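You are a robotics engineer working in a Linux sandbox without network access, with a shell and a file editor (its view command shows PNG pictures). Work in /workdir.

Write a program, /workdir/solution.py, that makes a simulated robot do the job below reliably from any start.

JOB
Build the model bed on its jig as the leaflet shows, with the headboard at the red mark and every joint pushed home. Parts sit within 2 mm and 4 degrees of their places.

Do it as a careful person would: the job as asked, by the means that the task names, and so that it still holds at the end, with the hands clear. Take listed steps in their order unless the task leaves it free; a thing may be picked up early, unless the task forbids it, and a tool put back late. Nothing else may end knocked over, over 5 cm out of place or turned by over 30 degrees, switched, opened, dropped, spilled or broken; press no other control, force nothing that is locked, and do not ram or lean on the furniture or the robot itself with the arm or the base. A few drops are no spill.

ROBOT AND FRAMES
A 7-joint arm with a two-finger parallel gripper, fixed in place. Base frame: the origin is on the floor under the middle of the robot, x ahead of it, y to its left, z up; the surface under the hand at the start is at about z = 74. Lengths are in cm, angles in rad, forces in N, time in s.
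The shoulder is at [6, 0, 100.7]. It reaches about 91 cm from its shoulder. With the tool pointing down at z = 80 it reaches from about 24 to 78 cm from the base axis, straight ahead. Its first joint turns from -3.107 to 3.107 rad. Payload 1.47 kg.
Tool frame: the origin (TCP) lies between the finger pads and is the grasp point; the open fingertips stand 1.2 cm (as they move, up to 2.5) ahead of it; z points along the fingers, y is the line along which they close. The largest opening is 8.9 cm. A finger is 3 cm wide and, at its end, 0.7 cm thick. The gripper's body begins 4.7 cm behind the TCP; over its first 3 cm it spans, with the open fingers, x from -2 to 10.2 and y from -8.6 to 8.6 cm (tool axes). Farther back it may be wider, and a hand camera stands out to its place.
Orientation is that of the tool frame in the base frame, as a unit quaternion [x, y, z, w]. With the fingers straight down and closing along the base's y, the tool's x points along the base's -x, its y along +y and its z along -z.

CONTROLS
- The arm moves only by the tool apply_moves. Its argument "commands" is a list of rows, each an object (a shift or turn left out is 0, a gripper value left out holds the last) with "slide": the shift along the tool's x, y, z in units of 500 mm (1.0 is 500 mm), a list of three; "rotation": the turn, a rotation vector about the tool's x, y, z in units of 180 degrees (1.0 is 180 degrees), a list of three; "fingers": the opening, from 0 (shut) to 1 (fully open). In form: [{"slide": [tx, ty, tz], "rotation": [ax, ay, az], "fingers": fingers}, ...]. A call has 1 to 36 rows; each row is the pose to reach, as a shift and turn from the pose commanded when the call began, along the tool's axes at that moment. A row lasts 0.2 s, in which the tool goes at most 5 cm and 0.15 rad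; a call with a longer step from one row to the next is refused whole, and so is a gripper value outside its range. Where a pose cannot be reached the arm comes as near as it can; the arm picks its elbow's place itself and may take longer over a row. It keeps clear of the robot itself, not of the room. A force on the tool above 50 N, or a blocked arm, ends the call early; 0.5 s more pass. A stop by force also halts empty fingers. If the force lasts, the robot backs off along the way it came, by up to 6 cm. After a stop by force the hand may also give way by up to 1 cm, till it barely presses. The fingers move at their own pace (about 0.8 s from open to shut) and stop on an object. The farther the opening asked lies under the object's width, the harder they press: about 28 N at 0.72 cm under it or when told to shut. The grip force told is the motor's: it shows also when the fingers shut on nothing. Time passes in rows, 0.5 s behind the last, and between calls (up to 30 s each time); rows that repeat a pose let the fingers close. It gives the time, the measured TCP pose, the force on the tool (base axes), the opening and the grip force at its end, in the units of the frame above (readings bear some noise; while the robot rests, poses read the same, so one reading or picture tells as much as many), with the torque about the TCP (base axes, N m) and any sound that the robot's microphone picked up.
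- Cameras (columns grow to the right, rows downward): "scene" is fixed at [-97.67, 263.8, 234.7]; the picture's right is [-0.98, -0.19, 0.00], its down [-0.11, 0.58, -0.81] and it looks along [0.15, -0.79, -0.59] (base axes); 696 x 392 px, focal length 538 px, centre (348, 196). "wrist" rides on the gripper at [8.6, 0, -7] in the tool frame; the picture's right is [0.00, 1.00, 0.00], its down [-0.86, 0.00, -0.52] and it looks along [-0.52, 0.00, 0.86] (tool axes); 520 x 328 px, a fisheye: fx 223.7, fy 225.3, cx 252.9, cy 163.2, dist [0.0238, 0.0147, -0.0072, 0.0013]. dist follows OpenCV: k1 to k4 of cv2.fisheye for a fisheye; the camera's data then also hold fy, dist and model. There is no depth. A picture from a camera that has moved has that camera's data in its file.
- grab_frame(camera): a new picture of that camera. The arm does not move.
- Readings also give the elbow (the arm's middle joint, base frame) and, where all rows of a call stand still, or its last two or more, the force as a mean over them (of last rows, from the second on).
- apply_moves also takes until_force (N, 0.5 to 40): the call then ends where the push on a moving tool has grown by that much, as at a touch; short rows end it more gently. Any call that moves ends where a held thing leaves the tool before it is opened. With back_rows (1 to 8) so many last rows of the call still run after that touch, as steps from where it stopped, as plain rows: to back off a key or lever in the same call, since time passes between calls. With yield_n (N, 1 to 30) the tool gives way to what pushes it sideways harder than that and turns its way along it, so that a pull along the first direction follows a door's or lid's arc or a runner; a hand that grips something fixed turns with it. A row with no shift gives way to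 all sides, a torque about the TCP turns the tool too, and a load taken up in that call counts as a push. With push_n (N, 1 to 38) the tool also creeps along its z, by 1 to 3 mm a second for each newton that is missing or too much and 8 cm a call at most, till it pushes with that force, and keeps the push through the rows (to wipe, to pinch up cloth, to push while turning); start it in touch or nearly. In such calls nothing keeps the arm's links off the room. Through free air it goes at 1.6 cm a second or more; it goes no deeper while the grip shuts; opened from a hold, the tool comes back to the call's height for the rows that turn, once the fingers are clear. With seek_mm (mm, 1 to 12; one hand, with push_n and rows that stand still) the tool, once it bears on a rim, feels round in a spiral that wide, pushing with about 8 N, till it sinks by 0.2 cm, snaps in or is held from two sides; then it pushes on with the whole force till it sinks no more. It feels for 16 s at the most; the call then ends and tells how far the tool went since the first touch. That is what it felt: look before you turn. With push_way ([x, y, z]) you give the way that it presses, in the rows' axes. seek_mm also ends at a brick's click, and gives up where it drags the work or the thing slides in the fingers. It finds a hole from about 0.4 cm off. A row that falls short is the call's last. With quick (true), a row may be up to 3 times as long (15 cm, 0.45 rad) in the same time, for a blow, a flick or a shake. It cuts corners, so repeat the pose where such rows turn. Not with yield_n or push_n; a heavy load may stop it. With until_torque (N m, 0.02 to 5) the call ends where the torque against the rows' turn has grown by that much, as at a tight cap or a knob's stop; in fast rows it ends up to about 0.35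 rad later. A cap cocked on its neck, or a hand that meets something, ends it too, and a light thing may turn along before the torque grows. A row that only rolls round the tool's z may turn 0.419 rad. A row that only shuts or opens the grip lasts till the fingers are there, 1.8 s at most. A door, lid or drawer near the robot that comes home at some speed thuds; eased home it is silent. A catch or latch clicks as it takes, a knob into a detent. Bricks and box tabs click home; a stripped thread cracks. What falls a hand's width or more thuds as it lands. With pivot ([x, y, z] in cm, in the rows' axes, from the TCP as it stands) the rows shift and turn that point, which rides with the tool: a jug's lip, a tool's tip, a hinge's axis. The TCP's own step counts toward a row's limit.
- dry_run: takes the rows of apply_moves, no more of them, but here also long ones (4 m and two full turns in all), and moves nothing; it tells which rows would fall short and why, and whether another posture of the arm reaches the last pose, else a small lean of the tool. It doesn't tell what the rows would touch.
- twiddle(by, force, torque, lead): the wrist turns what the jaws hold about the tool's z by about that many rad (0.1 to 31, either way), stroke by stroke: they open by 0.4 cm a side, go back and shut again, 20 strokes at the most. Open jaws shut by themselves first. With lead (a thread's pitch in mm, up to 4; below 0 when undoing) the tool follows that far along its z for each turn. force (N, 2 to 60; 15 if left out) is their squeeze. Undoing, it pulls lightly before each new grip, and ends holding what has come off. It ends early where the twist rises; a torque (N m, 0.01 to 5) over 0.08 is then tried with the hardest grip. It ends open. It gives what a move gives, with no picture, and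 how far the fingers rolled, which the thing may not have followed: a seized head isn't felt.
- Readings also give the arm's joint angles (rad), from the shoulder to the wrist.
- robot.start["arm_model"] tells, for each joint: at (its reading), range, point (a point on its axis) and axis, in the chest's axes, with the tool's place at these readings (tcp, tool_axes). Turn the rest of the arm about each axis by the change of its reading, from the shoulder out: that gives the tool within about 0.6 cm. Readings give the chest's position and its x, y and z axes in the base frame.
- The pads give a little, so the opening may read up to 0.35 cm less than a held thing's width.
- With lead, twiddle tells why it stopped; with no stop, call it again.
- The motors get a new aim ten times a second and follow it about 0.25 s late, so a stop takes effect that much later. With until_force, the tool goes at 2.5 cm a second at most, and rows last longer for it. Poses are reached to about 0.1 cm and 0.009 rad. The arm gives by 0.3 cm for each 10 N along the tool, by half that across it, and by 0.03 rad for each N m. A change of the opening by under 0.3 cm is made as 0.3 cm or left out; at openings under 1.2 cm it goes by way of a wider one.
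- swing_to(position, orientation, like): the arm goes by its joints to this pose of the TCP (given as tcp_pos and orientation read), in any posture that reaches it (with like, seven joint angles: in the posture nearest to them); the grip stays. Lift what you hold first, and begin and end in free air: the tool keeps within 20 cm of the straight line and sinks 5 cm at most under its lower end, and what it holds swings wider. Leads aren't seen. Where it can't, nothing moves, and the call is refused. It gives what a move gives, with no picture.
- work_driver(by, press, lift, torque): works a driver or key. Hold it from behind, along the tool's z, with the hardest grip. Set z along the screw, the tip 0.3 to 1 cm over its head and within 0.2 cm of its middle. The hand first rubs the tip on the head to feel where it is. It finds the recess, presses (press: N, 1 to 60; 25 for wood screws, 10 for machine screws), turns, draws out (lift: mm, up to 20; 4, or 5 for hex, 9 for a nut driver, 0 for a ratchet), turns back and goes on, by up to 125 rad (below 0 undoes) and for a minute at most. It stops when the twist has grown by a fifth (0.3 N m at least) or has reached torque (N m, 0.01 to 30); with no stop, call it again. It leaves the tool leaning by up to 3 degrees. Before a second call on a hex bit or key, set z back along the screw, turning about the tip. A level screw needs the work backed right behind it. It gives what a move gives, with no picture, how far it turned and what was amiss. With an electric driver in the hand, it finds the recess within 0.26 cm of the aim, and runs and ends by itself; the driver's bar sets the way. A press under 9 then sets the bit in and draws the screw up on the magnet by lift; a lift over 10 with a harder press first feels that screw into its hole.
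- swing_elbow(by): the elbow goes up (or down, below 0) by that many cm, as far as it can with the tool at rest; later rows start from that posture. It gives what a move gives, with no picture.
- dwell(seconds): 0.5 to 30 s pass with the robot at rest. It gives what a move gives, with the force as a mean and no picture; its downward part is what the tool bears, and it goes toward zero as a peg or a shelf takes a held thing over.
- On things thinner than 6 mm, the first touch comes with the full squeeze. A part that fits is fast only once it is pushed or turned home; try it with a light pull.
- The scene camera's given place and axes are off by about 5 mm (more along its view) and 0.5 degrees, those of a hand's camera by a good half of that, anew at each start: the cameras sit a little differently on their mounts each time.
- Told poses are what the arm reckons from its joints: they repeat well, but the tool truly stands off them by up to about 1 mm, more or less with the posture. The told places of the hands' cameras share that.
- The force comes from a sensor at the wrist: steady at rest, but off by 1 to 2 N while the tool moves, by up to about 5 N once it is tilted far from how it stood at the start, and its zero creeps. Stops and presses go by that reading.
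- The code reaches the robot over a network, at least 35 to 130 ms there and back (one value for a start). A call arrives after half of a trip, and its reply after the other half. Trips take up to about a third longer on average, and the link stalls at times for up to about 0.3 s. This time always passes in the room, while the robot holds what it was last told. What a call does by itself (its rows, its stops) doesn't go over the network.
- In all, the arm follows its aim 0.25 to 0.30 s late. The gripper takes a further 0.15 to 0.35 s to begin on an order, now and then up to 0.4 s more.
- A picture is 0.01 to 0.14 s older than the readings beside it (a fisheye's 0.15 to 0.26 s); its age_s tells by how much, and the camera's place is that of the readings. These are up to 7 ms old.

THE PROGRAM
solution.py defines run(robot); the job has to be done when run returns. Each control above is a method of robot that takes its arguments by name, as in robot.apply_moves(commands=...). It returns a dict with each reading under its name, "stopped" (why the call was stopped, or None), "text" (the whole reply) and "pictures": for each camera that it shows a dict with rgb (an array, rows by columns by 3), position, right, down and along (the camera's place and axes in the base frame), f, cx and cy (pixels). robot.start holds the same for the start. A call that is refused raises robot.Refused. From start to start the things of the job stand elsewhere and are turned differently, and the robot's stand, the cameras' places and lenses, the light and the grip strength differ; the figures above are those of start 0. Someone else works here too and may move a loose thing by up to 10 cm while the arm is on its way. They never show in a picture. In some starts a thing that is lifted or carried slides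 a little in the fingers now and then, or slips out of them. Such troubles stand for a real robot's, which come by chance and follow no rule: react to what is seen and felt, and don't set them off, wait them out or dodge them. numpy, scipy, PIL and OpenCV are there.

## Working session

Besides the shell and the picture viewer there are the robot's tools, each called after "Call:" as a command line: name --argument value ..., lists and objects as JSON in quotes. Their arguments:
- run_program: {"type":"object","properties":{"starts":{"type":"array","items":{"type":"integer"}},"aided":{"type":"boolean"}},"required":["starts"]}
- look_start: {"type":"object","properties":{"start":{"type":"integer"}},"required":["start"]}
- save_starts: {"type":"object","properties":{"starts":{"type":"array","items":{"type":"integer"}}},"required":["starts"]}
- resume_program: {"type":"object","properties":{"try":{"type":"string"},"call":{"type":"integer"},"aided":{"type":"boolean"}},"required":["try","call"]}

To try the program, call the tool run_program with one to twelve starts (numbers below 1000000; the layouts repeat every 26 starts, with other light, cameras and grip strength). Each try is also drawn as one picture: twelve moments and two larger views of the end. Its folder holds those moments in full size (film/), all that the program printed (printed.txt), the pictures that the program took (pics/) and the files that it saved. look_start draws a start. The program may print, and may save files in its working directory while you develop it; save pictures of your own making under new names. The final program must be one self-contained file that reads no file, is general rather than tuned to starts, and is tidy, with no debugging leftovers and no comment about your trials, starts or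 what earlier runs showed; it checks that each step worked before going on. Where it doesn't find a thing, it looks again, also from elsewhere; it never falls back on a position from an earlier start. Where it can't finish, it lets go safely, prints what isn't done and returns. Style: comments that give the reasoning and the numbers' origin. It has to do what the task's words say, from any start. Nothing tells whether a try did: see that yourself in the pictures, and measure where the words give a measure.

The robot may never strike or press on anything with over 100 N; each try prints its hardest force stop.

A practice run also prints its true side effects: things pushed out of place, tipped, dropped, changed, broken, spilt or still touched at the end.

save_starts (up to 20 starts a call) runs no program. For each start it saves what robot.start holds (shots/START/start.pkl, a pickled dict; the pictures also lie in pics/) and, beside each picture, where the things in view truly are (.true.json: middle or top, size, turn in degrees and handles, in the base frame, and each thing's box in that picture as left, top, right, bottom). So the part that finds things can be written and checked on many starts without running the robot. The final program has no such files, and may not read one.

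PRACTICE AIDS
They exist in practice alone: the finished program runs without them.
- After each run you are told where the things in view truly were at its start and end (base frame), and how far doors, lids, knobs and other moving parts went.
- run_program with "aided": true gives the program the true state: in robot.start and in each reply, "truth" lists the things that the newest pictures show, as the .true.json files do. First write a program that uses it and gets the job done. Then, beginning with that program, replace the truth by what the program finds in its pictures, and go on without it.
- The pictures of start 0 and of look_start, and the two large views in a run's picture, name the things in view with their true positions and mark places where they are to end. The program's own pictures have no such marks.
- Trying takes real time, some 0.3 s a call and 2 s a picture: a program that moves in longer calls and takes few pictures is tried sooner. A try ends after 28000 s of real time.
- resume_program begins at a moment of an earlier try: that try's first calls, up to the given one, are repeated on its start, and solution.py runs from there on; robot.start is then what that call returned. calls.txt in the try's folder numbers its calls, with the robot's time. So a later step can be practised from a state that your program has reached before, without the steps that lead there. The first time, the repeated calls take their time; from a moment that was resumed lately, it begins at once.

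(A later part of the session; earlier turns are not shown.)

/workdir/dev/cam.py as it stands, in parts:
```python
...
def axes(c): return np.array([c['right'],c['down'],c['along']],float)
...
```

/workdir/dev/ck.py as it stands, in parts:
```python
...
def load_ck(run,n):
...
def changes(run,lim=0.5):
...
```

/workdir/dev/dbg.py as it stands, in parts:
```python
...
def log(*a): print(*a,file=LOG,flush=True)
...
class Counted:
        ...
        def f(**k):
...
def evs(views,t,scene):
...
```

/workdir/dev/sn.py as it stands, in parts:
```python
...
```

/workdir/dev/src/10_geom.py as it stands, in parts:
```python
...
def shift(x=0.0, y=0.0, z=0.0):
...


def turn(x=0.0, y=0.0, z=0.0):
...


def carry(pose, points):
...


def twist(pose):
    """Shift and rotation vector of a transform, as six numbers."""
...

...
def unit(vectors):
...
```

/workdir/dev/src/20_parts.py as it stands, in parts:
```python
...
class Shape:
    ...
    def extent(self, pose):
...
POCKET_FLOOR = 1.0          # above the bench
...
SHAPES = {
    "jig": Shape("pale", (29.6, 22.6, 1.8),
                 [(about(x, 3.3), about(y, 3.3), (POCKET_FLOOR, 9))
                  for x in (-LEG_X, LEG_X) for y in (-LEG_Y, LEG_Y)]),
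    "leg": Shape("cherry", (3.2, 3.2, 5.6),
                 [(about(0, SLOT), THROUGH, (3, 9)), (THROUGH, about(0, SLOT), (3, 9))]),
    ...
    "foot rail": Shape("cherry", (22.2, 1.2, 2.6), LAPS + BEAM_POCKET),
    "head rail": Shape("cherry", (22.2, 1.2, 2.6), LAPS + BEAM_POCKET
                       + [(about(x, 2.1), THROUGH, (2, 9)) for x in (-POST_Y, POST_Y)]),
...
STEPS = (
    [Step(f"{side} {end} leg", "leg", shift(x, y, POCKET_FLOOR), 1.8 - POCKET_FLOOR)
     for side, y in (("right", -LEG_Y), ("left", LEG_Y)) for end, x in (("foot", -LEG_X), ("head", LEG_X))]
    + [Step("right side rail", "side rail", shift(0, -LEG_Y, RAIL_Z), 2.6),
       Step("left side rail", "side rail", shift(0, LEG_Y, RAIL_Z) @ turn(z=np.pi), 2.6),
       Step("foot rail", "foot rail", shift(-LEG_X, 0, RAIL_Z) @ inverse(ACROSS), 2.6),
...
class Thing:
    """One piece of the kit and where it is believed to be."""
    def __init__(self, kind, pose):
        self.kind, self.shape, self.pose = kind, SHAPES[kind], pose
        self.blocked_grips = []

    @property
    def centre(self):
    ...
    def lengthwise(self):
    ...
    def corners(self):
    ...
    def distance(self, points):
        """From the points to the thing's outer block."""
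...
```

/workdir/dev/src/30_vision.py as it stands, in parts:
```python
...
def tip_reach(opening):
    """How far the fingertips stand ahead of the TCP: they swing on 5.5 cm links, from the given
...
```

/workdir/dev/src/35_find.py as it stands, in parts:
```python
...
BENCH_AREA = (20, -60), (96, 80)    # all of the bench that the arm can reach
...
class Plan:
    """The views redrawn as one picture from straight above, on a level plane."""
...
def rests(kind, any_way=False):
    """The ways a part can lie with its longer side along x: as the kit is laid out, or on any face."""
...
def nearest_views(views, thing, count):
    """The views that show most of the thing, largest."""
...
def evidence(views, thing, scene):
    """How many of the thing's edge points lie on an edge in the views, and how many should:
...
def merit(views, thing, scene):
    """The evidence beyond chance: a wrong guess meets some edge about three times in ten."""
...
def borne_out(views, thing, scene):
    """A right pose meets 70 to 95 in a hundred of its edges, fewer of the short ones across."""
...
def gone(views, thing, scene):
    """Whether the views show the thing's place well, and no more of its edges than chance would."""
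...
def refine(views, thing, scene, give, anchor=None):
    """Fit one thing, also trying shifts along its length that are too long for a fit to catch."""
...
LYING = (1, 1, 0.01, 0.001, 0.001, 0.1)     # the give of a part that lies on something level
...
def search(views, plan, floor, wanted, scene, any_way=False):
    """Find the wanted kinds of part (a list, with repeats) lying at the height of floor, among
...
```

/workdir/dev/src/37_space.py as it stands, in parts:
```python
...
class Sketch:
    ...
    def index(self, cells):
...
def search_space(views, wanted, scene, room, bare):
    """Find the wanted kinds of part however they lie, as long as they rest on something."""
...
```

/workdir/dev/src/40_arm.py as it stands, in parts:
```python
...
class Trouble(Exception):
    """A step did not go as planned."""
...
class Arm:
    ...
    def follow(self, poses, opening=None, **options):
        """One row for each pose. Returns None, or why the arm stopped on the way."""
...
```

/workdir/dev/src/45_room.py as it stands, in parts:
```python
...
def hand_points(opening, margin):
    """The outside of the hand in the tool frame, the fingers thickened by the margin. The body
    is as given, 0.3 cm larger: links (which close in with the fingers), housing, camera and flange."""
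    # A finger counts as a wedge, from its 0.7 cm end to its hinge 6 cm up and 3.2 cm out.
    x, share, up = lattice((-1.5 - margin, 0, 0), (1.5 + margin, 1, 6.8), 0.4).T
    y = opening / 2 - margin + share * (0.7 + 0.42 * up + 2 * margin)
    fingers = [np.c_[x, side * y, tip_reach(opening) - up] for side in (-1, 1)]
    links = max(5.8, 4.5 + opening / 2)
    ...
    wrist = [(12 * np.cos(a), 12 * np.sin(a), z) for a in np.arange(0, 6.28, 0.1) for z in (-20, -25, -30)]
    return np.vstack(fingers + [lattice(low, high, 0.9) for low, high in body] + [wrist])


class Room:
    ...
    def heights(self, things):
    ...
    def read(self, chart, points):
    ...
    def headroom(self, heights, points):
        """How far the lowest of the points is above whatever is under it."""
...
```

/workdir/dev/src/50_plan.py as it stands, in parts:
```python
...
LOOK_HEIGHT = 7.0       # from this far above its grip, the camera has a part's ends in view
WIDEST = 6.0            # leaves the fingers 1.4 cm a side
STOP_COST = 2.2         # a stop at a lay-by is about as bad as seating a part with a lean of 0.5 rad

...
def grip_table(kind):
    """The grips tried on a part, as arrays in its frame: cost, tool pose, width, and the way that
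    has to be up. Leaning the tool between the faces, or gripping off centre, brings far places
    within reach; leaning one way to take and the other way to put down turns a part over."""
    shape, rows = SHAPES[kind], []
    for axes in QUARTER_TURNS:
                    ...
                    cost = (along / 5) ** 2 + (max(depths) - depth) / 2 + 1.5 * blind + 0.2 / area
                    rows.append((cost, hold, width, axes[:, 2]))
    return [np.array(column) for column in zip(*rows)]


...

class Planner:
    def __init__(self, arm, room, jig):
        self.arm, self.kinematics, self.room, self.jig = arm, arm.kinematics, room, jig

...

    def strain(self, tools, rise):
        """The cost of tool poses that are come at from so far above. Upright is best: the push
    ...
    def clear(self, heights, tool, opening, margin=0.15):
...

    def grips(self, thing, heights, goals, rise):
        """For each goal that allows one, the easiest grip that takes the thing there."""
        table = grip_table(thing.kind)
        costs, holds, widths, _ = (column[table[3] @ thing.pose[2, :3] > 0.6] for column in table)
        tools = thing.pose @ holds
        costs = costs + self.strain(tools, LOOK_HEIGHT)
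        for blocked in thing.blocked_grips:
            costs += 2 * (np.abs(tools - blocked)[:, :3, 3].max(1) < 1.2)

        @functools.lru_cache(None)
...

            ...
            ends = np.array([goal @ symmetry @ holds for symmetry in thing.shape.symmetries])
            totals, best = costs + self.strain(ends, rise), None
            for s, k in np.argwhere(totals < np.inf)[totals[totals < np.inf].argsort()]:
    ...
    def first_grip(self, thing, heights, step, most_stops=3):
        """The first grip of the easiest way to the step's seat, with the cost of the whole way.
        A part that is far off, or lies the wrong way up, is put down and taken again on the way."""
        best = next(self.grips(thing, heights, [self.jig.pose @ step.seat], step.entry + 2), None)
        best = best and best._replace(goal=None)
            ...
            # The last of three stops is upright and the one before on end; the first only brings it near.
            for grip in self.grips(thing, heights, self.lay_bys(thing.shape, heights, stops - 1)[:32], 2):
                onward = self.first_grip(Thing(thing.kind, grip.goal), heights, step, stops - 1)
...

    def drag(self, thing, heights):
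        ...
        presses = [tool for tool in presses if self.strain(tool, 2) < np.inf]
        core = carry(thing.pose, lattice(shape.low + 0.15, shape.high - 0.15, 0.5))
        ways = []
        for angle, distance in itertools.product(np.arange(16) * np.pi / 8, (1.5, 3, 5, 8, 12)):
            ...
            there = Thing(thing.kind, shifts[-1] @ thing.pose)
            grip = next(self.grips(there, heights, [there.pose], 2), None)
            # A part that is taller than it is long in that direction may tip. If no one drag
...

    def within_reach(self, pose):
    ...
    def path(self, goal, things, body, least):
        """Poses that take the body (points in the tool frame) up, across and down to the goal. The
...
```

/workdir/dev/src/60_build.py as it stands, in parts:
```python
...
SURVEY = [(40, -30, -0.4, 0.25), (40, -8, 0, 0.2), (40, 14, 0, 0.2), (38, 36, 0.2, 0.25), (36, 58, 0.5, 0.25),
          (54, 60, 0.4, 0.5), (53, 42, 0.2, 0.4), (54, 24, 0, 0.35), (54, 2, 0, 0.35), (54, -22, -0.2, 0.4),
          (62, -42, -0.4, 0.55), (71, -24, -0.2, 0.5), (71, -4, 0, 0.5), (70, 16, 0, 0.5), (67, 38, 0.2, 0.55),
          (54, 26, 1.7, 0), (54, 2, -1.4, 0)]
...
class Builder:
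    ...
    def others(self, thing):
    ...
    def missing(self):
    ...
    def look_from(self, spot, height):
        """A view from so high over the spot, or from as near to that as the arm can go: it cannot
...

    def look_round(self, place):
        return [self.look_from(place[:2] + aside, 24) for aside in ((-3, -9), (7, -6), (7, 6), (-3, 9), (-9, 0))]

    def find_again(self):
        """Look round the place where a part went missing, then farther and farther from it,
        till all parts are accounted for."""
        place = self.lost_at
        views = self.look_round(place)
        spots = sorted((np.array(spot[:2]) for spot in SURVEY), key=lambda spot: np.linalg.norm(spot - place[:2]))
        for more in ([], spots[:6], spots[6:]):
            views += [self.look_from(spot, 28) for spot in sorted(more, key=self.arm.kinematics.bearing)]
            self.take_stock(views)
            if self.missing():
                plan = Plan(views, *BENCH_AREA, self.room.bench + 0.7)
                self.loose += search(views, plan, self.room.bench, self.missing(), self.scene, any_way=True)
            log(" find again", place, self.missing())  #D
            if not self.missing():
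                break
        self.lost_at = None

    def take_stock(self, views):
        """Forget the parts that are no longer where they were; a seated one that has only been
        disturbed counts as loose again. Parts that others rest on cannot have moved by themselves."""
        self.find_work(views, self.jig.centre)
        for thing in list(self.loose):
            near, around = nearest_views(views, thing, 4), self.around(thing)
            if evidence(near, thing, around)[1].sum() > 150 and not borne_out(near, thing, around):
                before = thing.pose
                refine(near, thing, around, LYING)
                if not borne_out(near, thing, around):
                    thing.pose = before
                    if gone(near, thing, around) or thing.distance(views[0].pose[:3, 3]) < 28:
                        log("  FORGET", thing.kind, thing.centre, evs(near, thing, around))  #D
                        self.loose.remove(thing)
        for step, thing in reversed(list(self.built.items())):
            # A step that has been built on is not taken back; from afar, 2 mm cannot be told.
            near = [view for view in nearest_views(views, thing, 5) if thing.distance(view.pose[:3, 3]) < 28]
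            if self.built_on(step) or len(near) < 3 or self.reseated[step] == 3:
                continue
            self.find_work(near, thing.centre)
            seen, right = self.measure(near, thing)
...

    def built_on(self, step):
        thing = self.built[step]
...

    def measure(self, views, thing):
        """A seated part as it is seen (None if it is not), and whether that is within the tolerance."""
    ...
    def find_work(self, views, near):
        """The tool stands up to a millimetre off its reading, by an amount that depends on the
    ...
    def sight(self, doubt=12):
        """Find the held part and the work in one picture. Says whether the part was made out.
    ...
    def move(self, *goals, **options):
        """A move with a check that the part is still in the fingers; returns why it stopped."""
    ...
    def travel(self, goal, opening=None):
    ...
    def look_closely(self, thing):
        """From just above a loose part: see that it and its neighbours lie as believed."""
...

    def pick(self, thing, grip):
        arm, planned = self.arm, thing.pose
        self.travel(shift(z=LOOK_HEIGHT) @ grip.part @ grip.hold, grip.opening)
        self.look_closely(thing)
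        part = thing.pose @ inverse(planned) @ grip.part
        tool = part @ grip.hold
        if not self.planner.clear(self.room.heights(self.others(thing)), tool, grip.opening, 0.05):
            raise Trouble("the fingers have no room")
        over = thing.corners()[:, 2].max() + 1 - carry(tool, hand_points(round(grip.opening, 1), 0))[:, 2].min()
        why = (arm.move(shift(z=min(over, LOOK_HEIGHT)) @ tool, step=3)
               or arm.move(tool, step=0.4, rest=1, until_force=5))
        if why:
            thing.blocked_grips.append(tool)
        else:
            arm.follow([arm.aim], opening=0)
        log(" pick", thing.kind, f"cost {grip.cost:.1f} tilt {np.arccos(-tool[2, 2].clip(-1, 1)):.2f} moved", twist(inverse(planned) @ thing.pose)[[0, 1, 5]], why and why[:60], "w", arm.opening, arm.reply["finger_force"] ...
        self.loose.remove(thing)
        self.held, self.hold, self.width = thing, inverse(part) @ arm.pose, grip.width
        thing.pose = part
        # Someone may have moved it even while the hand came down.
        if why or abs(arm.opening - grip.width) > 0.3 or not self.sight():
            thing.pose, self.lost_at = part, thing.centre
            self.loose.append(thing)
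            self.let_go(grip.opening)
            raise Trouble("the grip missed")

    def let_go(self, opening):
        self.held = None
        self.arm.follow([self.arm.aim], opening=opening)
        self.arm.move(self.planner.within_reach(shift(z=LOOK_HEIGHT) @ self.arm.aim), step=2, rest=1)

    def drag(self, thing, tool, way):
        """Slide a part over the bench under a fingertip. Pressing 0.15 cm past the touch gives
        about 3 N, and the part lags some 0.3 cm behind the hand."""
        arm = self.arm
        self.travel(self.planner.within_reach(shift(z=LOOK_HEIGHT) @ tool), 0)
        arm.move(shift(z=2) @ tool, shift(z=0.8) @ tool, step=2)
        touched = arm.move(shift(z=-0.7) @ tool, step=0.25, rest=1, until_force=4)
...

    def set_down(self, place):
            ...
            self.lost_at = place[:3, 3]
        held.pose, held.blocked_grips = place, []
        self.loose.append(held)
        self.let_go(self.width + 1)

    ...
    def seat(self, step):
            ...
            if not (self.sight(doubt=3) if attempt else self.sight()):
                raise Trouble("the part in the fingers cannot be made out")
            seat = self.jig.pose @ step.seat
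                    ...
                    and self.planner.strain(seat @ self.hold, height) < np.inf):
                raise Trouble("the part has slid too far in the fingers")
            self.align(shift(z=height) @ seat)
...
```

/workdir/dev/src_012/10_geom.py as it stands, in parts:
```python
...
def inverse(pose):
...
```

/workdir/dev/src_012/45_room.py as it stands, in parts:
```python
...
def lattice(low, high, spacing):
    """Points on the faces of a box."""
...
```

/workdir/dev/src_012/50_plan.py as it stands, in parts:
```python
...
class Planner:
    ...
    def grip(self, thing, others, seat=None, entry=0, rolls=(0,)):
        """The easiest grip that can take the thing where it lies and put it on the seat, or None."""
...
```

View /workdir/dev/a.png

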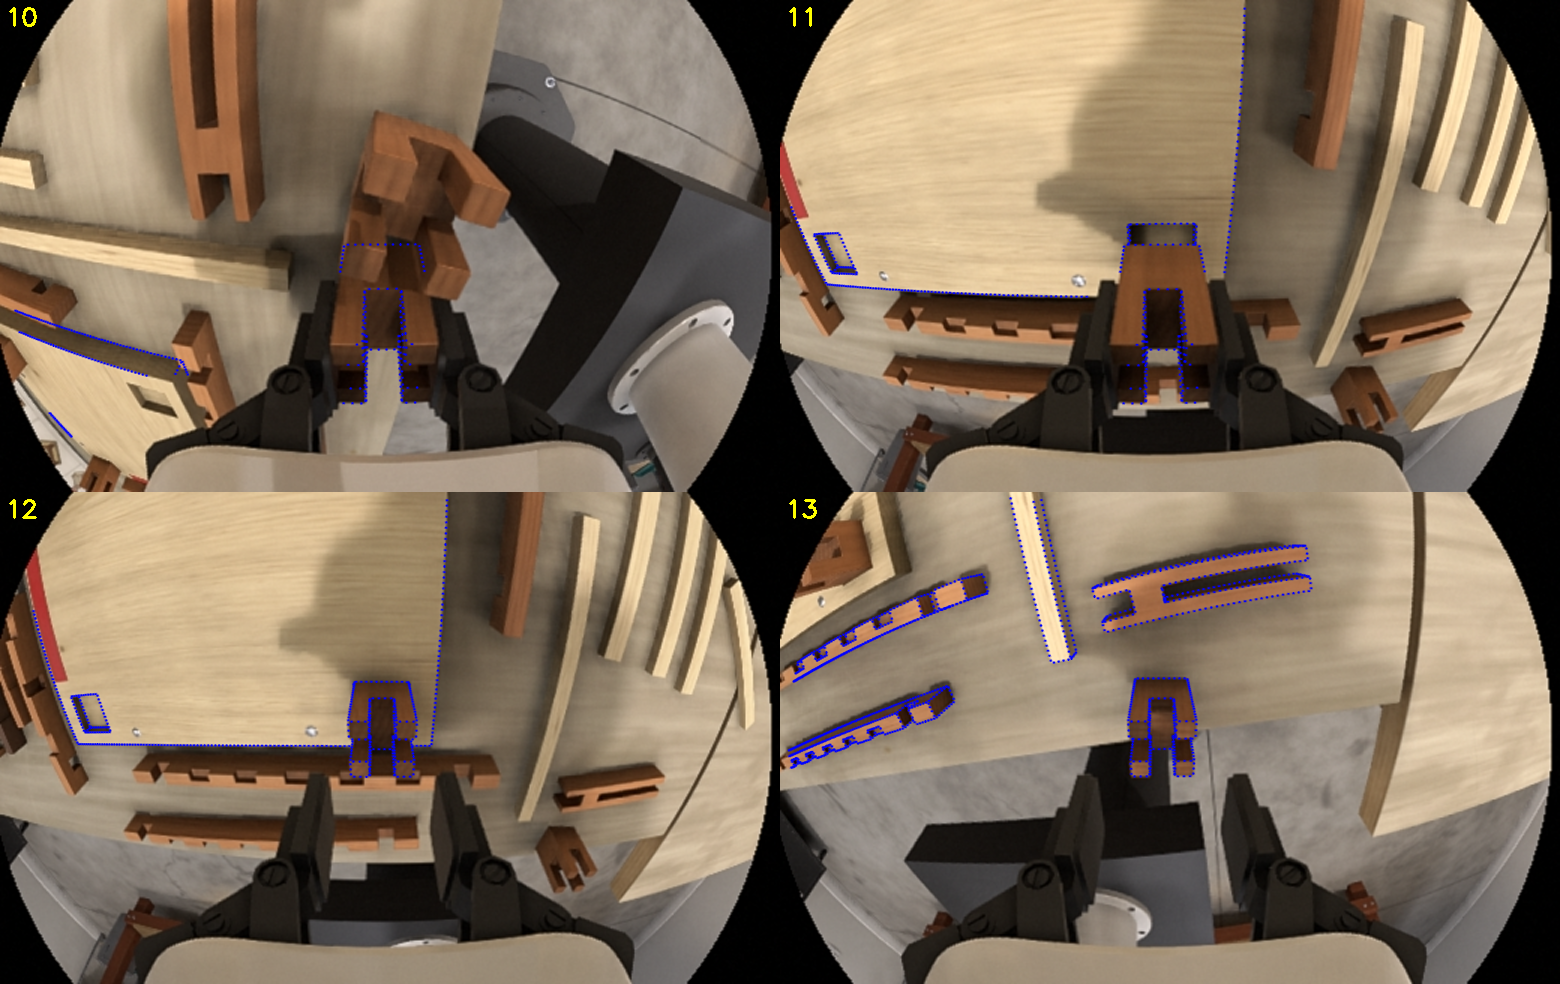

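```bash
cd /workdir && cat dev/src/37_space.py && sed -i "s#glob.glob('/workdir/runs/'+sys.argv\[1\]+'\*')\[0\]#sorted(glob.glob('/workdir/runs/'+sys.argv[1]+'*'))[0]#" dev/sn.py
```

```text
# ----------------------------------------------------------------------------------------------
# Finding a fallen part that leans on others: its long edges are located in space first
# ----------------------------------------------------------------------------------------------

class Sketch:
    """The straight edges in a view that no known thing accounts for. They are found in the view
    redrawn as by a pinhole camera that looks straight down, where straight lines stay straight."""

    FOCAL, HALF = 220, 330      # pixels; as sharp as the fisheye, and 56 degrees to each side

    def __init__(self, view, scene):
        self.eye = view.pose[:3, 3]
        pixels = view.pixels(self.eye + self.rays(np.indices((2 * self.HALF,) * 2).T))
        known = np.uint8(~view.shows(pixels))
        known[self.index(self.cells(np.vstack([sightings(view, thing, scene)[0] for thing in scene])))] = 1
        known = cv2.dilate(known, np.ones((5, 5)))
        # Red tells the woods' faces apart, blue tells cherry from the bench.
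        image = np.uint8(70 * np.log(view.colours(pixels) / 8 + 1))
        found = [cv2.createLineSegmentDetector().detect(image[..., channel].copy())[0] for channel in (0, 2)]
        ends = np.vstack([np.zeros((0, 2, 2))] + [some.reshape(-1, 2, 2) for some in found if some is not None])
        fresh = known[self.index(np.linspace(ends[:, 0], ends[:, 1], 12))].mean(0) < 0.7
        ends = ends[fresh & (np.linalg.norm(ends[:, 1] - ends[:, 0], axis=1) > 16)]
        self.ends = self.rays(ends)
        self.lines = cv2.polylines(np.zeros_like(known), list(np.int32(np.round(ends))), False, 1, 2)

    def rays(self, cells):
        return np.insert((cells - self.HALF) / self.FOCAL, 2, -1, axis=-1)

    def cells(self, points):
        sight = points - self.eye
        return self.HALF + self.FOCAL * sight[..., :2] / np.maximum(-sight[..., 2:], 0.1)

    def index(self, cells):
        return tuple(np.moveaxis(np.round(cells).astype(int).clip(0, 2 * self.HALF - 1), -1, 0)[::-1])


def long_edges(views, scene, room, longest, count):
    """The longest unexplained edges above the free bench that most views agree on, each as a
    frame at its middle with x along it. Any two edges from two views define one."""
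    sketches, lines = [Sketch(view, scene) for view in views], []
    for one, two in itertools.permutations(sketches, 2):
        if np.linalg.norm(one.eye - two.eye) > 30:
            continue
        planes = np.cross(two.ends[:, 0], two.ends[:, 1])
        depths = (planes @ (two.eye - one.eye))[:, None, None] / (np.einsum("mk,nek->mne", planes, one.ends) + 1e-9)
        ends = (one.eye + depths[..., None] * one.ends).reshape(-1, 2, 3)
        lines.append(ends[(np.abs(ends[..., 2] - room.bench - 9.7) < 10).all(1)])
    lines = np.vstack(lines)
    middles, lengths = lines.mean(1), np.linalg.norm(lines[:, 1] - lines[:, 0], axis=1)
    samples = np.linspace(lines[:, 0], lines[:, 1], 12)
    agreeing = sum(sketch.lines[sketch.index(sketch.cells(samples))].mean(0) for sketch in sketches)
    scores = (agreeing - 2.2) * np.sqrt(lengths) * (lengths < longest + 0.5) * (middles[:, 2] > room.bench + 0.4)
    # An edge that runs along the surface of something is that of a shadow.
    for thing in scene:
        scores *= thing.distance(samples[::5]).mean(0) > 0.4
    scores *= room.read(cv2.dilate(room.clutter, np.ones((21, 21))), middles) <= room.bench
    for _ in range(count):
        if not (scores > 0).any():
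            return
        best = scores.argmax()
        along = unit(lines[best, 1] - lines[best, 0])
        yield frame(Rotation.align_vectors([along], [(1, 0, 0)])[0].as_matrix(), middles[best])
        scores[np.linalg.norm(np.cross(lines - middles[best], along), axis=2).max(1) < 0.6] = 0


ANY_WAY = (0.4, 0.4, 0.4, 0.1, 0.1, 0.1)    # the give of a part that may lean


def flips(thing):
    """The thing turned over and end for end: its block stays, its pockets change sides."""
    shape = thing.shape
    for attitude in shape.attitudes[1:]:
        if (shape.extent(attitude) == shape.size).all():
            yield Thing(thing.kind, thing.pose @ shift(*shape.centre) @ attitude)


def along_edge(views, kind, edge, scene):
    """The best pose of a part that has this long edge: first its roll round it, then its place along it."""
    shape = SHAPES[kind]

    def worth(thing):
        return merit(views, thing, scene + [thing])

    blocks = {tuple(shape.extent(attitude)): attitude for attitude in shape.attitudes
              if shape.extent(attitude)[0] > shape.size.max() / 2}
    guesses = []
    for attitude, roll in itertools.product(blocks.values(), np.arange(16) * np.pi / 8):
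        guesses.append(Thing(kind, edge @ turn(x=roll) @ shift(0, *shape.extent(attitude)[1:] / 2) @ attitude))
        fit(views, [Body(guesses[-1:], (0.01, 0.1, 0.1, 0.3, 0.02, 0.02), edge)], guesses[-1:], (5, 3, 2))
    slides = [shift(*(by * edge[:3, 0])) for by in np.arange(-shape.size.max() / 2, shape.size.max() / 2, 0.7)]
    guesses = [max((Thing(kind, slide @ guess.pose) for slide in slides), key=worth)
               for guess in sorted(guesses, key=worth)[-2:]]
    guesses += [flip for guess in guesses for flip in flips(guess)]
    for guess in guesses:
        refine(views, guess, scene + [guess], ANY_WAY)
    return max(guesses, key=worth)


def search_space(views, wanted, scene, room, bare):
    """Find the wanted kinds of part however they lie, as long as they rest on something."""
    guesses, found = [], []
    heights = cv2.dilate(room.heights(scene), np.ones((5, 5)))
    for edge in long_edges(views, scene, room, max(SHAPES[kind].size.max() for kind in wanted), 12):
        if any(guess.distance(edge[:3, 3]) < 0.5 for _, guess in guesses):
            continue
        around = [thing for thing in scene if thing.distance(edge[:3, 3]) < 25]
        for kind in sorted(set(wanted)):
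            near = nearest_views(views, Thing(kind, edge), 6)
            guess = along_edge(near, kind, edge, around)
            points = carry(guess.pose, guess.shape.points)
            met, expected = (count.sum() for count in evidence(near, guess, around + [guess]))
            log("   edge", edge[:3, 3], kind, guess.centre, f"{met / (expected + 1):.2f}", evs(near, guess, around + [guess]), right_wood(near, guess, around, bare), [t.kind for t in around if overlap(guess, t)], f"{room.headroom(heights, points):.2f}")  #D
            # With all six freedoms, a wrong guess can meet up to six in ten of its edges.
            if (met > 0.62 * expected and borne_out(near, guess, around + [guess])
                    and points[:, 2].min() > room.bench - 0.4 and room.headroom(heights, points) < 0.4
                    and right_wood(near, guess, around, bare) and not any(overlap(guess, other) for other in around)):
                guesses.append((met - 0.3 * expected, guess))
    for _, guess in sorted(guesses, key=lambda guess: -guess[0]):
        if (sum(thing.kind == guess.kind for thing in found) < wanted.count(guess.kind)
                and not any(overlap(guess, other) for other in found)):
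            found.append(guess)
    return found
```

```bash
cd /workdir && cp -r dev/src dev/src_021 && python3 - <<'E'
def sub(p,a,b,n=1):
    s=open(p).read(); assert s.count(a)>=1,(p,a); open(p,'w').write(s.replace(a,b) if n==0 else s.replace(a,b,n))
p='dev/src/20_parts.py'
sub(p,"        self.blocked_grips = []\n","        self.failed_holds = []      # the tool's poses in its frame at grips that went wrong\n")
p='dev/src/45_room.py'
sub(p,'''    """The outside of the hand in the tool frame, the fingers thickened by the margin. The body
    is as given, 0.3 cm larger: links (which close in with the fingers), housing, camera and flange."""''','''    """The outside of the hand in the tool frame, thickened by the margin, as points too close for
    a post's prong to pass between. The body is as given, 0.3 cm larger: links (which close in
    with the fingers), housing, camera and flange."""''')
sub(p,"    return np.vstack(fingers + [lattice(low, high, 0.9) for low, high in body] + [wrist])","    return np.vstack(fingers + [lattice(np.subtract(low, margin), np.add(high, margin), 0.7) for low, high in body] + [wrist])")
p='dev/src/50_plan.py'
sub(p,'''    """The grips tried on a part, as arrays in its frame: cost, tool pose, width, and the way that
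    has to be up. Leaning the tool between the faces, or gripping off centre, brings far places
    within reach; leaning one way to take and the other way to put down turns a part over."""''','''    """The grips tried on a part, as arrays in its frame: cost, tool pose and width. Leaning the
    tool between the faces, or gripping off centre, brings far places within reach; leaning one
    way to take and the other way to put down turns a part over."""''')
sub(p,"rows.append((cost, hold, width, axes[:, 2]))","rows.append((cost, hold, width))")
sub(p,'''        table = grip_table(thing.kind)
        costs, holds, widths, _ = (column[table[3] @ thing.pose[2, :3] > 0.6] for column in table)
        tools = thing.pose @ holds
        costs = costs + self.strain(tools, LOOK_HEIGHT)
        for blocked in thing.blocked_grips:
            costs += 2 * (np.abs(tools - blocked)[:, :3, 3].max(1) < 1.2)
''','''        costs, holds, widths = grip_table(thing.kind)
        costs = costs + self.strain(thing.pose @ holds, LOOK_HEIGHT)
        costs, holds, widths = (column[costs < np.inf] for column in (costs, holds, widths))
        tools = thing.pose @ holds
        for failed, symmetry in itertools.product(thing.failed_holds, thing.shape.symmetries):
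            costs += 2 * (np.abs(holds - symmetry @ failed)[:, :3, 3].max(1) < 1.2)
''')
sub(p,'''    def grips(self, thing, heights, goals, rise):
        """For each goal that allows one, the easiest grip that takes the thing there."""''','''    def grips(self, thing, heights, goals, rise=2, care=1):
        """For each goal that allows one, the easiest grip that takes the thing there. The strain
        at the goal counts care times."""''')
sub(p,"totals, best = costs + self.strain(ends, rise), None","totals, best = costs + care * self.strain(ends, rise), None")
sub(p,"[self.jig.pose @ step.seat], step.entry + 2), None)","[self.jig.pose @ step.seat], step.entry + 2, care=2), None)")
sub(p,"stops - 1)[:32], 2):","stops - 1)[:32]):")
sub(p,"[there.pose], 2), None)","[there.pose]), None)")
sub(p,"STOP_COST = 2.2         # a stop at a lay-by is about as bad as seating a part with a lean of 0.5 rad","STOP_COST = 2.2         # a stop at a lay-by is about as bad as seating a part with a lean of 0.4 rad")
sub(p,"        core = carry(thing.pose, lattice(shape.low + 0.15, shape.high - 0.15, 0.5))\n","        core = carry(thing.pose, lattice(shape.low + 0.15, shape.high - 0.15, 0.5))\n")
sub(p,'''class Planner:
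''','''def way_out(thing, tool):
    """The way up from a grip that keeps to the plane of the pads, and how far along it the
    fingertips are 1 cm clear of the part."""
    way = unit((0, 0, 1) - tool[2, 1] * tool[:3, 1])
    tips = carry(tool, [(-1.5, 0, tip_reach(0)), (1.5, 0, tip_reach(0))])
    return way, (thing.corners() @ way).max() + 1 - (tips @ way).min()


class Planner:
''')
p='dev/src/60_build.py'
s=open(p).read()
a=s.index('    def look_round(self, place):'); b=s.index('    def built_on(self, step):')
s=s[:a]+'''    def look_round(self, place):
        # The camera sees farther back than ahead, so the ring lies a little beyond the place.
        return [self.look_from(place[:2] + aside, 24) for aside in ((-1, -9), (9, -6), (9, 6), (-1, 9), (-6, 0))]

    def find_again(self):
        """Look round the place where a part went missing, then farther and farther from it,
        till all parts are accounted for."""
        place = self.lost_at
        views = self.look_round(place)
        spots = sorted((np.array(spot[:2]) for spot in SURVEY), key=lambda spot: np.linalg.norm(spot - place[:2]))
        for more in ([], spots[:6], spots[6:]):
            views += [self.look_from(spot, 28) for spot in sorted(more, key=self.arm.kinematics.bearing)]
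            self.take_stock(views)
            log(" find again", place, self.missing())  #D
            if not self.missing():
                break
        self.lost_at = None

    def take_stock(self, views):
        """Bring what is believed of all parts into line with the views."""
        self.find_work(views, self.jig.centre)
        self.forget_moved(views)
        self.find_missing(views)
        # A fallen part may hide seated ones, so they are judged only now.
        if self.forget_unseated(views):
            self.find_missing(views)

    def forget_moved(self, views):
        for thing in list(self.loose):
            near, around = nearest_views(views, thing, 4), self.around(thing)
            if evidence(near, thing, around)[1].sum() > 150 and not borne_out(near, thing, around):
                before = thing.pose
                refine(near, thing, around, LYING)
                if not borne_out(near, thing, around):
                    thing.pose = before
                    if gone(near, thing, around) or thing.distance(views[0].pose[:3, 3]) < 28:
                        log("  FORGET", thing.kind, thing.centre, evs(near, thing, around))  #D
                        self.loose.remove(thing)

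    def find_missing(self, views):
        """First among the parts that lie flat, on the bench or the jig or in a pocket; then in space."""
        for floor in self.room.bench + np.array([0, SHAPES["jig"].size[2], POCKET_FLOOR]):
            if not self.missing():
                return
            plan = Plan(views, *BENCH_AREA, floor + 0.7)
            for thing in search(views, plan, floor, self.missing(), self.scene, any_way=True):
                # With one end on a neighbour, a part can still pass for flat.
                near, rest, leaning = nearest_views(views, thing, 6), self.scene, Thing(thing.kind, thing.pose)
                refine(near, leaning, rest + [leaning], ANY_WAY)
                leans = merit(near, leaning, rest + [leaning]) > 1.15 * merit(near, thing, rest + [thing])
                self.loose.append(leaning if leans else thing)
                log("  FOUND flat", thing.kind, floor, leans, self.loose[-1].centre, self.loose[-1].pose[2, :3])  #D
        if self.missing():
            count = len(self.loose)  #D
            self.loose += search_space(views, self.missing(), self.scene, self.room, plan.bare)
            for thing in self.loose[count:]: log("  FOUND in space", thing.kind, thing.centre, thing.pose[2, :3])  #D

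    def forget_unseated(self, views):
        """A seated part that has been disturbed counts as loose again. Says whether there was one.
        One that has been built on is held in place; and from afar, 2 mm cannot be told."""
        before = len(self.built)
        for step, thing in reversed(list(self.built.items())):
            near = [view for view in nearest_views(views, thing, 5) if thing.distance(view.pose[:3, 3]) < 28]
            if (self.built_on(step) or len(near) < 3 or self.reseated[step] == 3
                    or evidence(near, thing, self.scene)[1].sum() < 100):
                continue
            self.find_work(near, thing.centre)
            seen, right = self.measure(near, thing)
            if not right:
                log("  UNSEATED", step.name)  #D
                self.reseated[step] += 1
                del self.built[step]
                self.loose += [seen] * bool(seen)
        return len(self.built) < before

'''+s[b:]
a=s.index('    def pick(self, thing, grip):'); b=s.index('    def drag(self, thing, tool, way):')
s=s[:a]+'''    def pick(self, thing, grip):
        arm, planned = self.arm, thing.pose
        way, over = way_out(thing, grip.part @ grip.hold)
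        self.travel(shift(*(way * max(over, LOOK_HEIGHT))) @ grip.part @ grip.hold, grip.opening)
        self.look_closely(thing)
        part = thing.pose @ inverse(planned) @ grip.part
        tool = part @ grip.hold
        if not self.planner.clear(self.room.heights(self.others(thing)), tool, grip.opening, 0.05):
            raise Trouble("the fingers have no room")
        why = arm.move(shift(*(way * over)) @ tool, step=3) or arm.move(tool, step=0.4, rest=1, until_force=5)
        # Round a low part the fingertips go within 2 mm of the bench, and may just touch it.
        if why and way @ (arm.pose - tool)[:3, 3] < 0.3:
            why = arm.move(shift(*(way * 0.1)) @ arm.aim, rest=1)
            log("  touched")  #D
        if not why:
            arm.follow([arm.aim], opening=0)
        log(" pick", thing.kind, f"cost {grip.cost:.1f} tilt {np.arccos(-tool[2, 2].clip(-1, 1)):.2f} roll {tool[2, 1]:.2f} moved", twist(inverse(planned) @ thing.pose)[[0, 1, 5]], why and why[:60], "w", arm.opening, arm.reply["finger_force"], arm.pose[:3, 3] - tool[:3, 3])  #D
        self.loose.remove(thing)
        self.held, self.hold, self.width = thing, inverse(part) @ arm.pose, grip.width
        thing.pose = part
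        # Someone may have moved it even while the hand came down. But the hand's shadow can hide
        # it too; so if it has been found at the same place again, the right width is proof enough.
        if why or abs(arm.opening - grip.width) > 0.3 or not (self.sight() or thing.failed_holds):
            thing.pose, self.lost_at = part, thing.centre
            thing.failed_holds.append(grip.hold)
            self.loose.append(thing)
            self.let_go(grip.opening)
            raise Trouble("the grip missed")

    def let_go(self, opening):
        arm = self.arm
        way, over = way_out(Thing(self.held.kind, arm.pose @ inverse(self.hold)), arm.pose)
        self.held = None
        arm.follow([arm.aim], opening=opening)
        arm.move(self.planner.within_reach(shift(*(way * max(over, LOOK_HEIGHT))) @ arm.aim), step=2, rest=1)

'''+s[b:]
s=s.replace("        held.pose, held.blocked_grips = place, []\n","        held.pose = place\n")
s=s.replace('''                raise Trouble("the part has slid too far in the fingers")''','''                held.failed_holds.append(self.hold)
                raise Trouble("the part has slid too far in the fingers")''')
s=s.replace('''                raise Trouble("the part in the fingers cannot be made out")''','''                held.failed_holds.append(self.hold)
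                raise Trouble("the part in the fingers cannot be made out")''')
open(p,'w').write(s)
E
cat > dev/t_rec.py <<'E'
# plan the recovery of parts lying any way at a recorded stage: t_rec.py run [random count]
exec(open('/workdir/dev/ck.py').read())
def chain(b,t,step):
    out=[]
    for _ in range(5):
        H=b.room.heights(b.others(t))
        for ms in range(4):
            g=b.planner.first_grip(t,H,step,ms)
            if g and g.cost<STOP_COST*(ms+1): break
        if g is None:
            d=b.planner.drag(t,H)
            if d is None: return out+['NONE']
            out.append(f'drag {np.linalg.norm(d[1]):.0f}'); t.pose=shift(*d[1])@t.pose; continue
        end=(b.jig.pose@step.seat if g.goal is None else g.goal)
        tl=lambda p:np.arccos(-p[2,2].clip(-1,1))
        off=(g.hold@shift(z=1.5))[t.shape.size.argmax(),3]-t.shape.centre[t.shape.size.argmax()]
        out.append(f'{tl(g.part@g.hold):.2f}>{tl(end@g.hold):.2f}@{off:.0f}')
        if g.goal is None: return out
        t.pose=g.goal
    return out+['LOOP']
if __name__=='__main__':
  if len(sys.argv)==1:
    for run,n,i in(('021_start18',138,5),('021_start17',None,8),('021_start15',364,17)):
        N=[int(f[-8:-4]) for f in sorted(glob.glob(f'/workdir/runs/{run}/c0*.pkl'))]
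        for k in ([k for k in N if k>=n][:1] if n else [k for k in N if k>175][:2]) if run!='021_start15' else [348]:
            b=load_ck(run,k); step=STEPS[i]; t=[t for t in b.loose if t.kind==step.kind]
            if t: t0=time.time(); c=t[0].centre; print(run,k,c,chain(b,t[0],step),f'{time.time()-t0:.0f}s',flush=True)
  else:
    rng=np.random.default_rng(int(sys.argv[2])); runs=sorted(glob.glob('/workdir/runs/02[01]_*'))
    for it in range(int(sys.argv[1])):
        d=runs[rng.integers(len(runs))]; C=sorted(glob.glob(d+'/c0*.pkl')); b=load_ck(os.path.basename(d),int(C[rng.integers(len(C))][-8:-4]))
        step=next((s for s in STEPS if s not in b.built),None)
        if step is None or b.held: continue
        c=[t for t in b.loose if t.kind==step.kind]
        if not c: continue
        t=c[0]; p0=t.centre; R=rests(t.kind,True); H=b.room.heights(b.others(t))
        for _ in range(200):
            att=R[rng.integers(len(R))]; xy=p0[:2]+rng.random()*.6*(b.jig.centre[:2]-p0[:2])+rng.normal(0,2.5,2)
            yaw=np.arctan2(*t.lengthwise[1::-1])+rng.normal(0,.3) if t.kind!='leg' else rng.random()*7
            pose=shift(*xy,b.room.bench+t.shape.extent(att)[2]/2)@turn(z=yaw)@att
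            if b.room.headroom(H,carry(pose,lattice(t.shape.low,t.shape.high,.4)))>-.05: break
        t.pose=pose; t0=time.time(); c=t.centre
        print(os.path.basename(d),step.name,c[:2].round(0),pose[2,:3].round(0),chain(b,t,step),f'{time.time()-t0:.0f}s',flush=True)
E
python3 dev/t_rec.py
```

```text
021_start18 138 [39.6   10.584 74.56 ] ['0.75>0.82@2', '0.82>0.75@0', '0.00>0.00@0'] 4s
021_start17 178 [64.675 -1.106 74.507] ['0.15>0.15@-1', '0.75>0.82@0', '0.82>0.75@-0', '0.00>0.00@3'] 43s
021_start17 276 [68.688 -0.72  74.502] ['0.00>0.00@-3', '0.75>0.82@0', '0.82>0.75@-0', '0.00>0.00@3'] 44s
021_start15 348 [51.973 23.326 75.113] ['drag 5', '0.00>0.00@0'] 4s
```

```bash
cd /workdir && cat > dev/t.py <<'E'
exec(open('/workdir/dev/ck.py').read())
changes('021_start15',0.8)
b=load_ck('021_start15',37); print([(t.kind,t.centre.round(1)) for t in b.loose if 'plank' in t.kind or t.kind in('cap','head rail')], b.jig.centre)
E
python3 dev/t.py; grep -c " drag" runs/02[01]_*/log.txt | tr '\n' ' '; (python3 dev/t_rec.py 22 1 > dev/o1.txt & python3 dev/t_rec.py 22 2 > dev/o2.txt; wait); cat dev/o1.txt dev/o2.txt
```

```text
0164.pkl new head rail [52.336 27.281 75.241]
0322.pkl new post [ 55.811 -20.445  79.528]
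0392.pkl new dark plank [ 45.813 -20.443  84.228]
0406.pkl new dark plank [ 45.842 -20.446  84.228]
0420.pkl new dark plank [ 45.866 -20.491  84.228]
0434.pkl new dark plank [ 45.861 -20.505  84.228]
0448.pkl new dark plank [ 45.834 -20.458  84.228]
0464.pkl new dark plank [ 45.8   -20.44   84.228]
0478.pkl new dark plank [ 45.846 -20.472  84.228]
0492.pkl new dark plank [ 45.88  -20.481  84.228]
0506.pkl new dark plank [ 45.843 -20.466  84.228]
[('head rail', array([52.4, 27.3, 75.2])), ('cherry plank', array([56.9, 38.2, 75.1])), ('cap', array([56.9, 44.7, 74.6])), ('dark plank', array([52. , 23.4, 75.2])), ('cherry plank', array([32.8, 32.9, 75.2]))] [53.811  7.527 74.828]
runs/020_start12/log.txt:0 runs/020_start13/log.txt:1 runs/020_start14/log.txt:1 runs/020_start6/log.txt:1 runs/020_start7/log.txt:1 runs/020_start9/log.txt:1 runs/021_start15/log.txt:1 runs/021_start16/log.txt:1 runs/021_start17/log.txt:66 runs/021_start18/log.txt:0 runs/021_start19/log.txt:1 runs/021_start3/log.txt:0 020_start9 slat 2 [ 50. -37.] [1. 0. 0.] ['0.52>1.05@1', '0.00>0.00@0'] 1s
021_start18 left side rail [46. 10.] [ 0.  0. -1.] ['0.75>0.82@0', '0.82>0.75@0', '0.00>0.00@0'] 4s
021_start3 left head leg [43. 45.] [-1.  0.  0.] ['0.60>0.97@0', '0.00>0.00@1'] 0s
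021_start3 right post [53. -4.] [ 0.  0. -1.] ['0.97>0.60@-2', '0.90>0.67@0', '0.15>0.15@4'] 13s
020_start9 slat 2 [ 54. -21.] [0. 0. 1.] ['0.00>0.00@0'] 0s
020_start12 right post [ 53. -15.] [0. 1. 0.] ['0.75>0.82@0', '0.00>0.00@3'] 0s
020_start14 slat 4 [59. 55.] [0. 0. 1.] ['0.30>0.30@2'] 0s
021_start15 plank 2 [ 44. -17.] [0. 1. 0.] ['0.75>0.82@-0', '0.82>0.75@0', '0.00>0.00@0'] 5s
020_start9 slat 4 [ 70. -36.] [0. 0. 1.] ['0.15>0.15@2'] 0s
021_start3 head rail [63. 34.] [1. 0. 0.] ['0.97>0.60@3', '0.00>0.00@0'] 3s
021_start19 foot rail [59. -3.] [1. 0. 0.] ['0.00>0.00@9', '0.97>0.60@2', '0.00>0.00@0'] 2s
020_start6 left head leg [42. 41.] [0. 0. 1.] ['0.00>0.00@1'] 0s
020_start9 plank 3 [60. 28.] [0. 1. 0.] ['0.00>0.00@0', '0.60>0.97@0', '0.82>0.75@0', '0.00>0.00@0'] 36s
021_start17 centre beam [64.  1.] [-1.  0.  0.] ['0.97>0.60@2', '0.00>0.00@3'] 7s
020_start9 slat 4 [ 70. -22.] [0. 1. 0.] ['0.00>0.00@0', '1.05>0.52@0', '0.82>0.75@0', '0.00>0.00@0'] 24s
020_start14 slat 2 [55. 57.] [0. 0. 1.] ['0.30>0.30@3'] 0s
020_start6 head rail [53. 43.] [-1.  0.  0.] ['0.00>0.00@-9', '0.97>0.60@-2', '0.00>0.00@0'] 7s
021_start3 plank 3 [63. 46.] [-1.  0.  0.] ['0.97>0.60@-2', '0.00>0.00@0'] 1s
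021_start15 slat 4 [53. 28.] [0. 1. 0.] ['0.90>0.67@-0', '0.67>0.90@-0', '0.00>0.00@0'] 13s
021_start18 left side rail [43. 10.] [1. 0. 0.] ['0.82>0.75@0', '0.00>0.00@0'] 1s
020_start13 left foot leg [43. 34.] [-1.  0.  0.] ['0.90>0.67@0', '0.00>0.00@1'] 0s
021_start19 slat 2 [ 56. -17.] [1. 0. 0.] ['0.82>0.75@-0', '0.00>0.00@0'] 1s
020_start14 left side rail [42.  8.] [ 0.  0. -1.] ['0.75>0.82@-0', '0.97>0.60@-5', '0.00>0.00@0'] 8s
020_start7 slat 5 [71. 33.] [1. 0. 0.] ['0.67>0.90@-2', '0.00>0.00@0'] 1s
```

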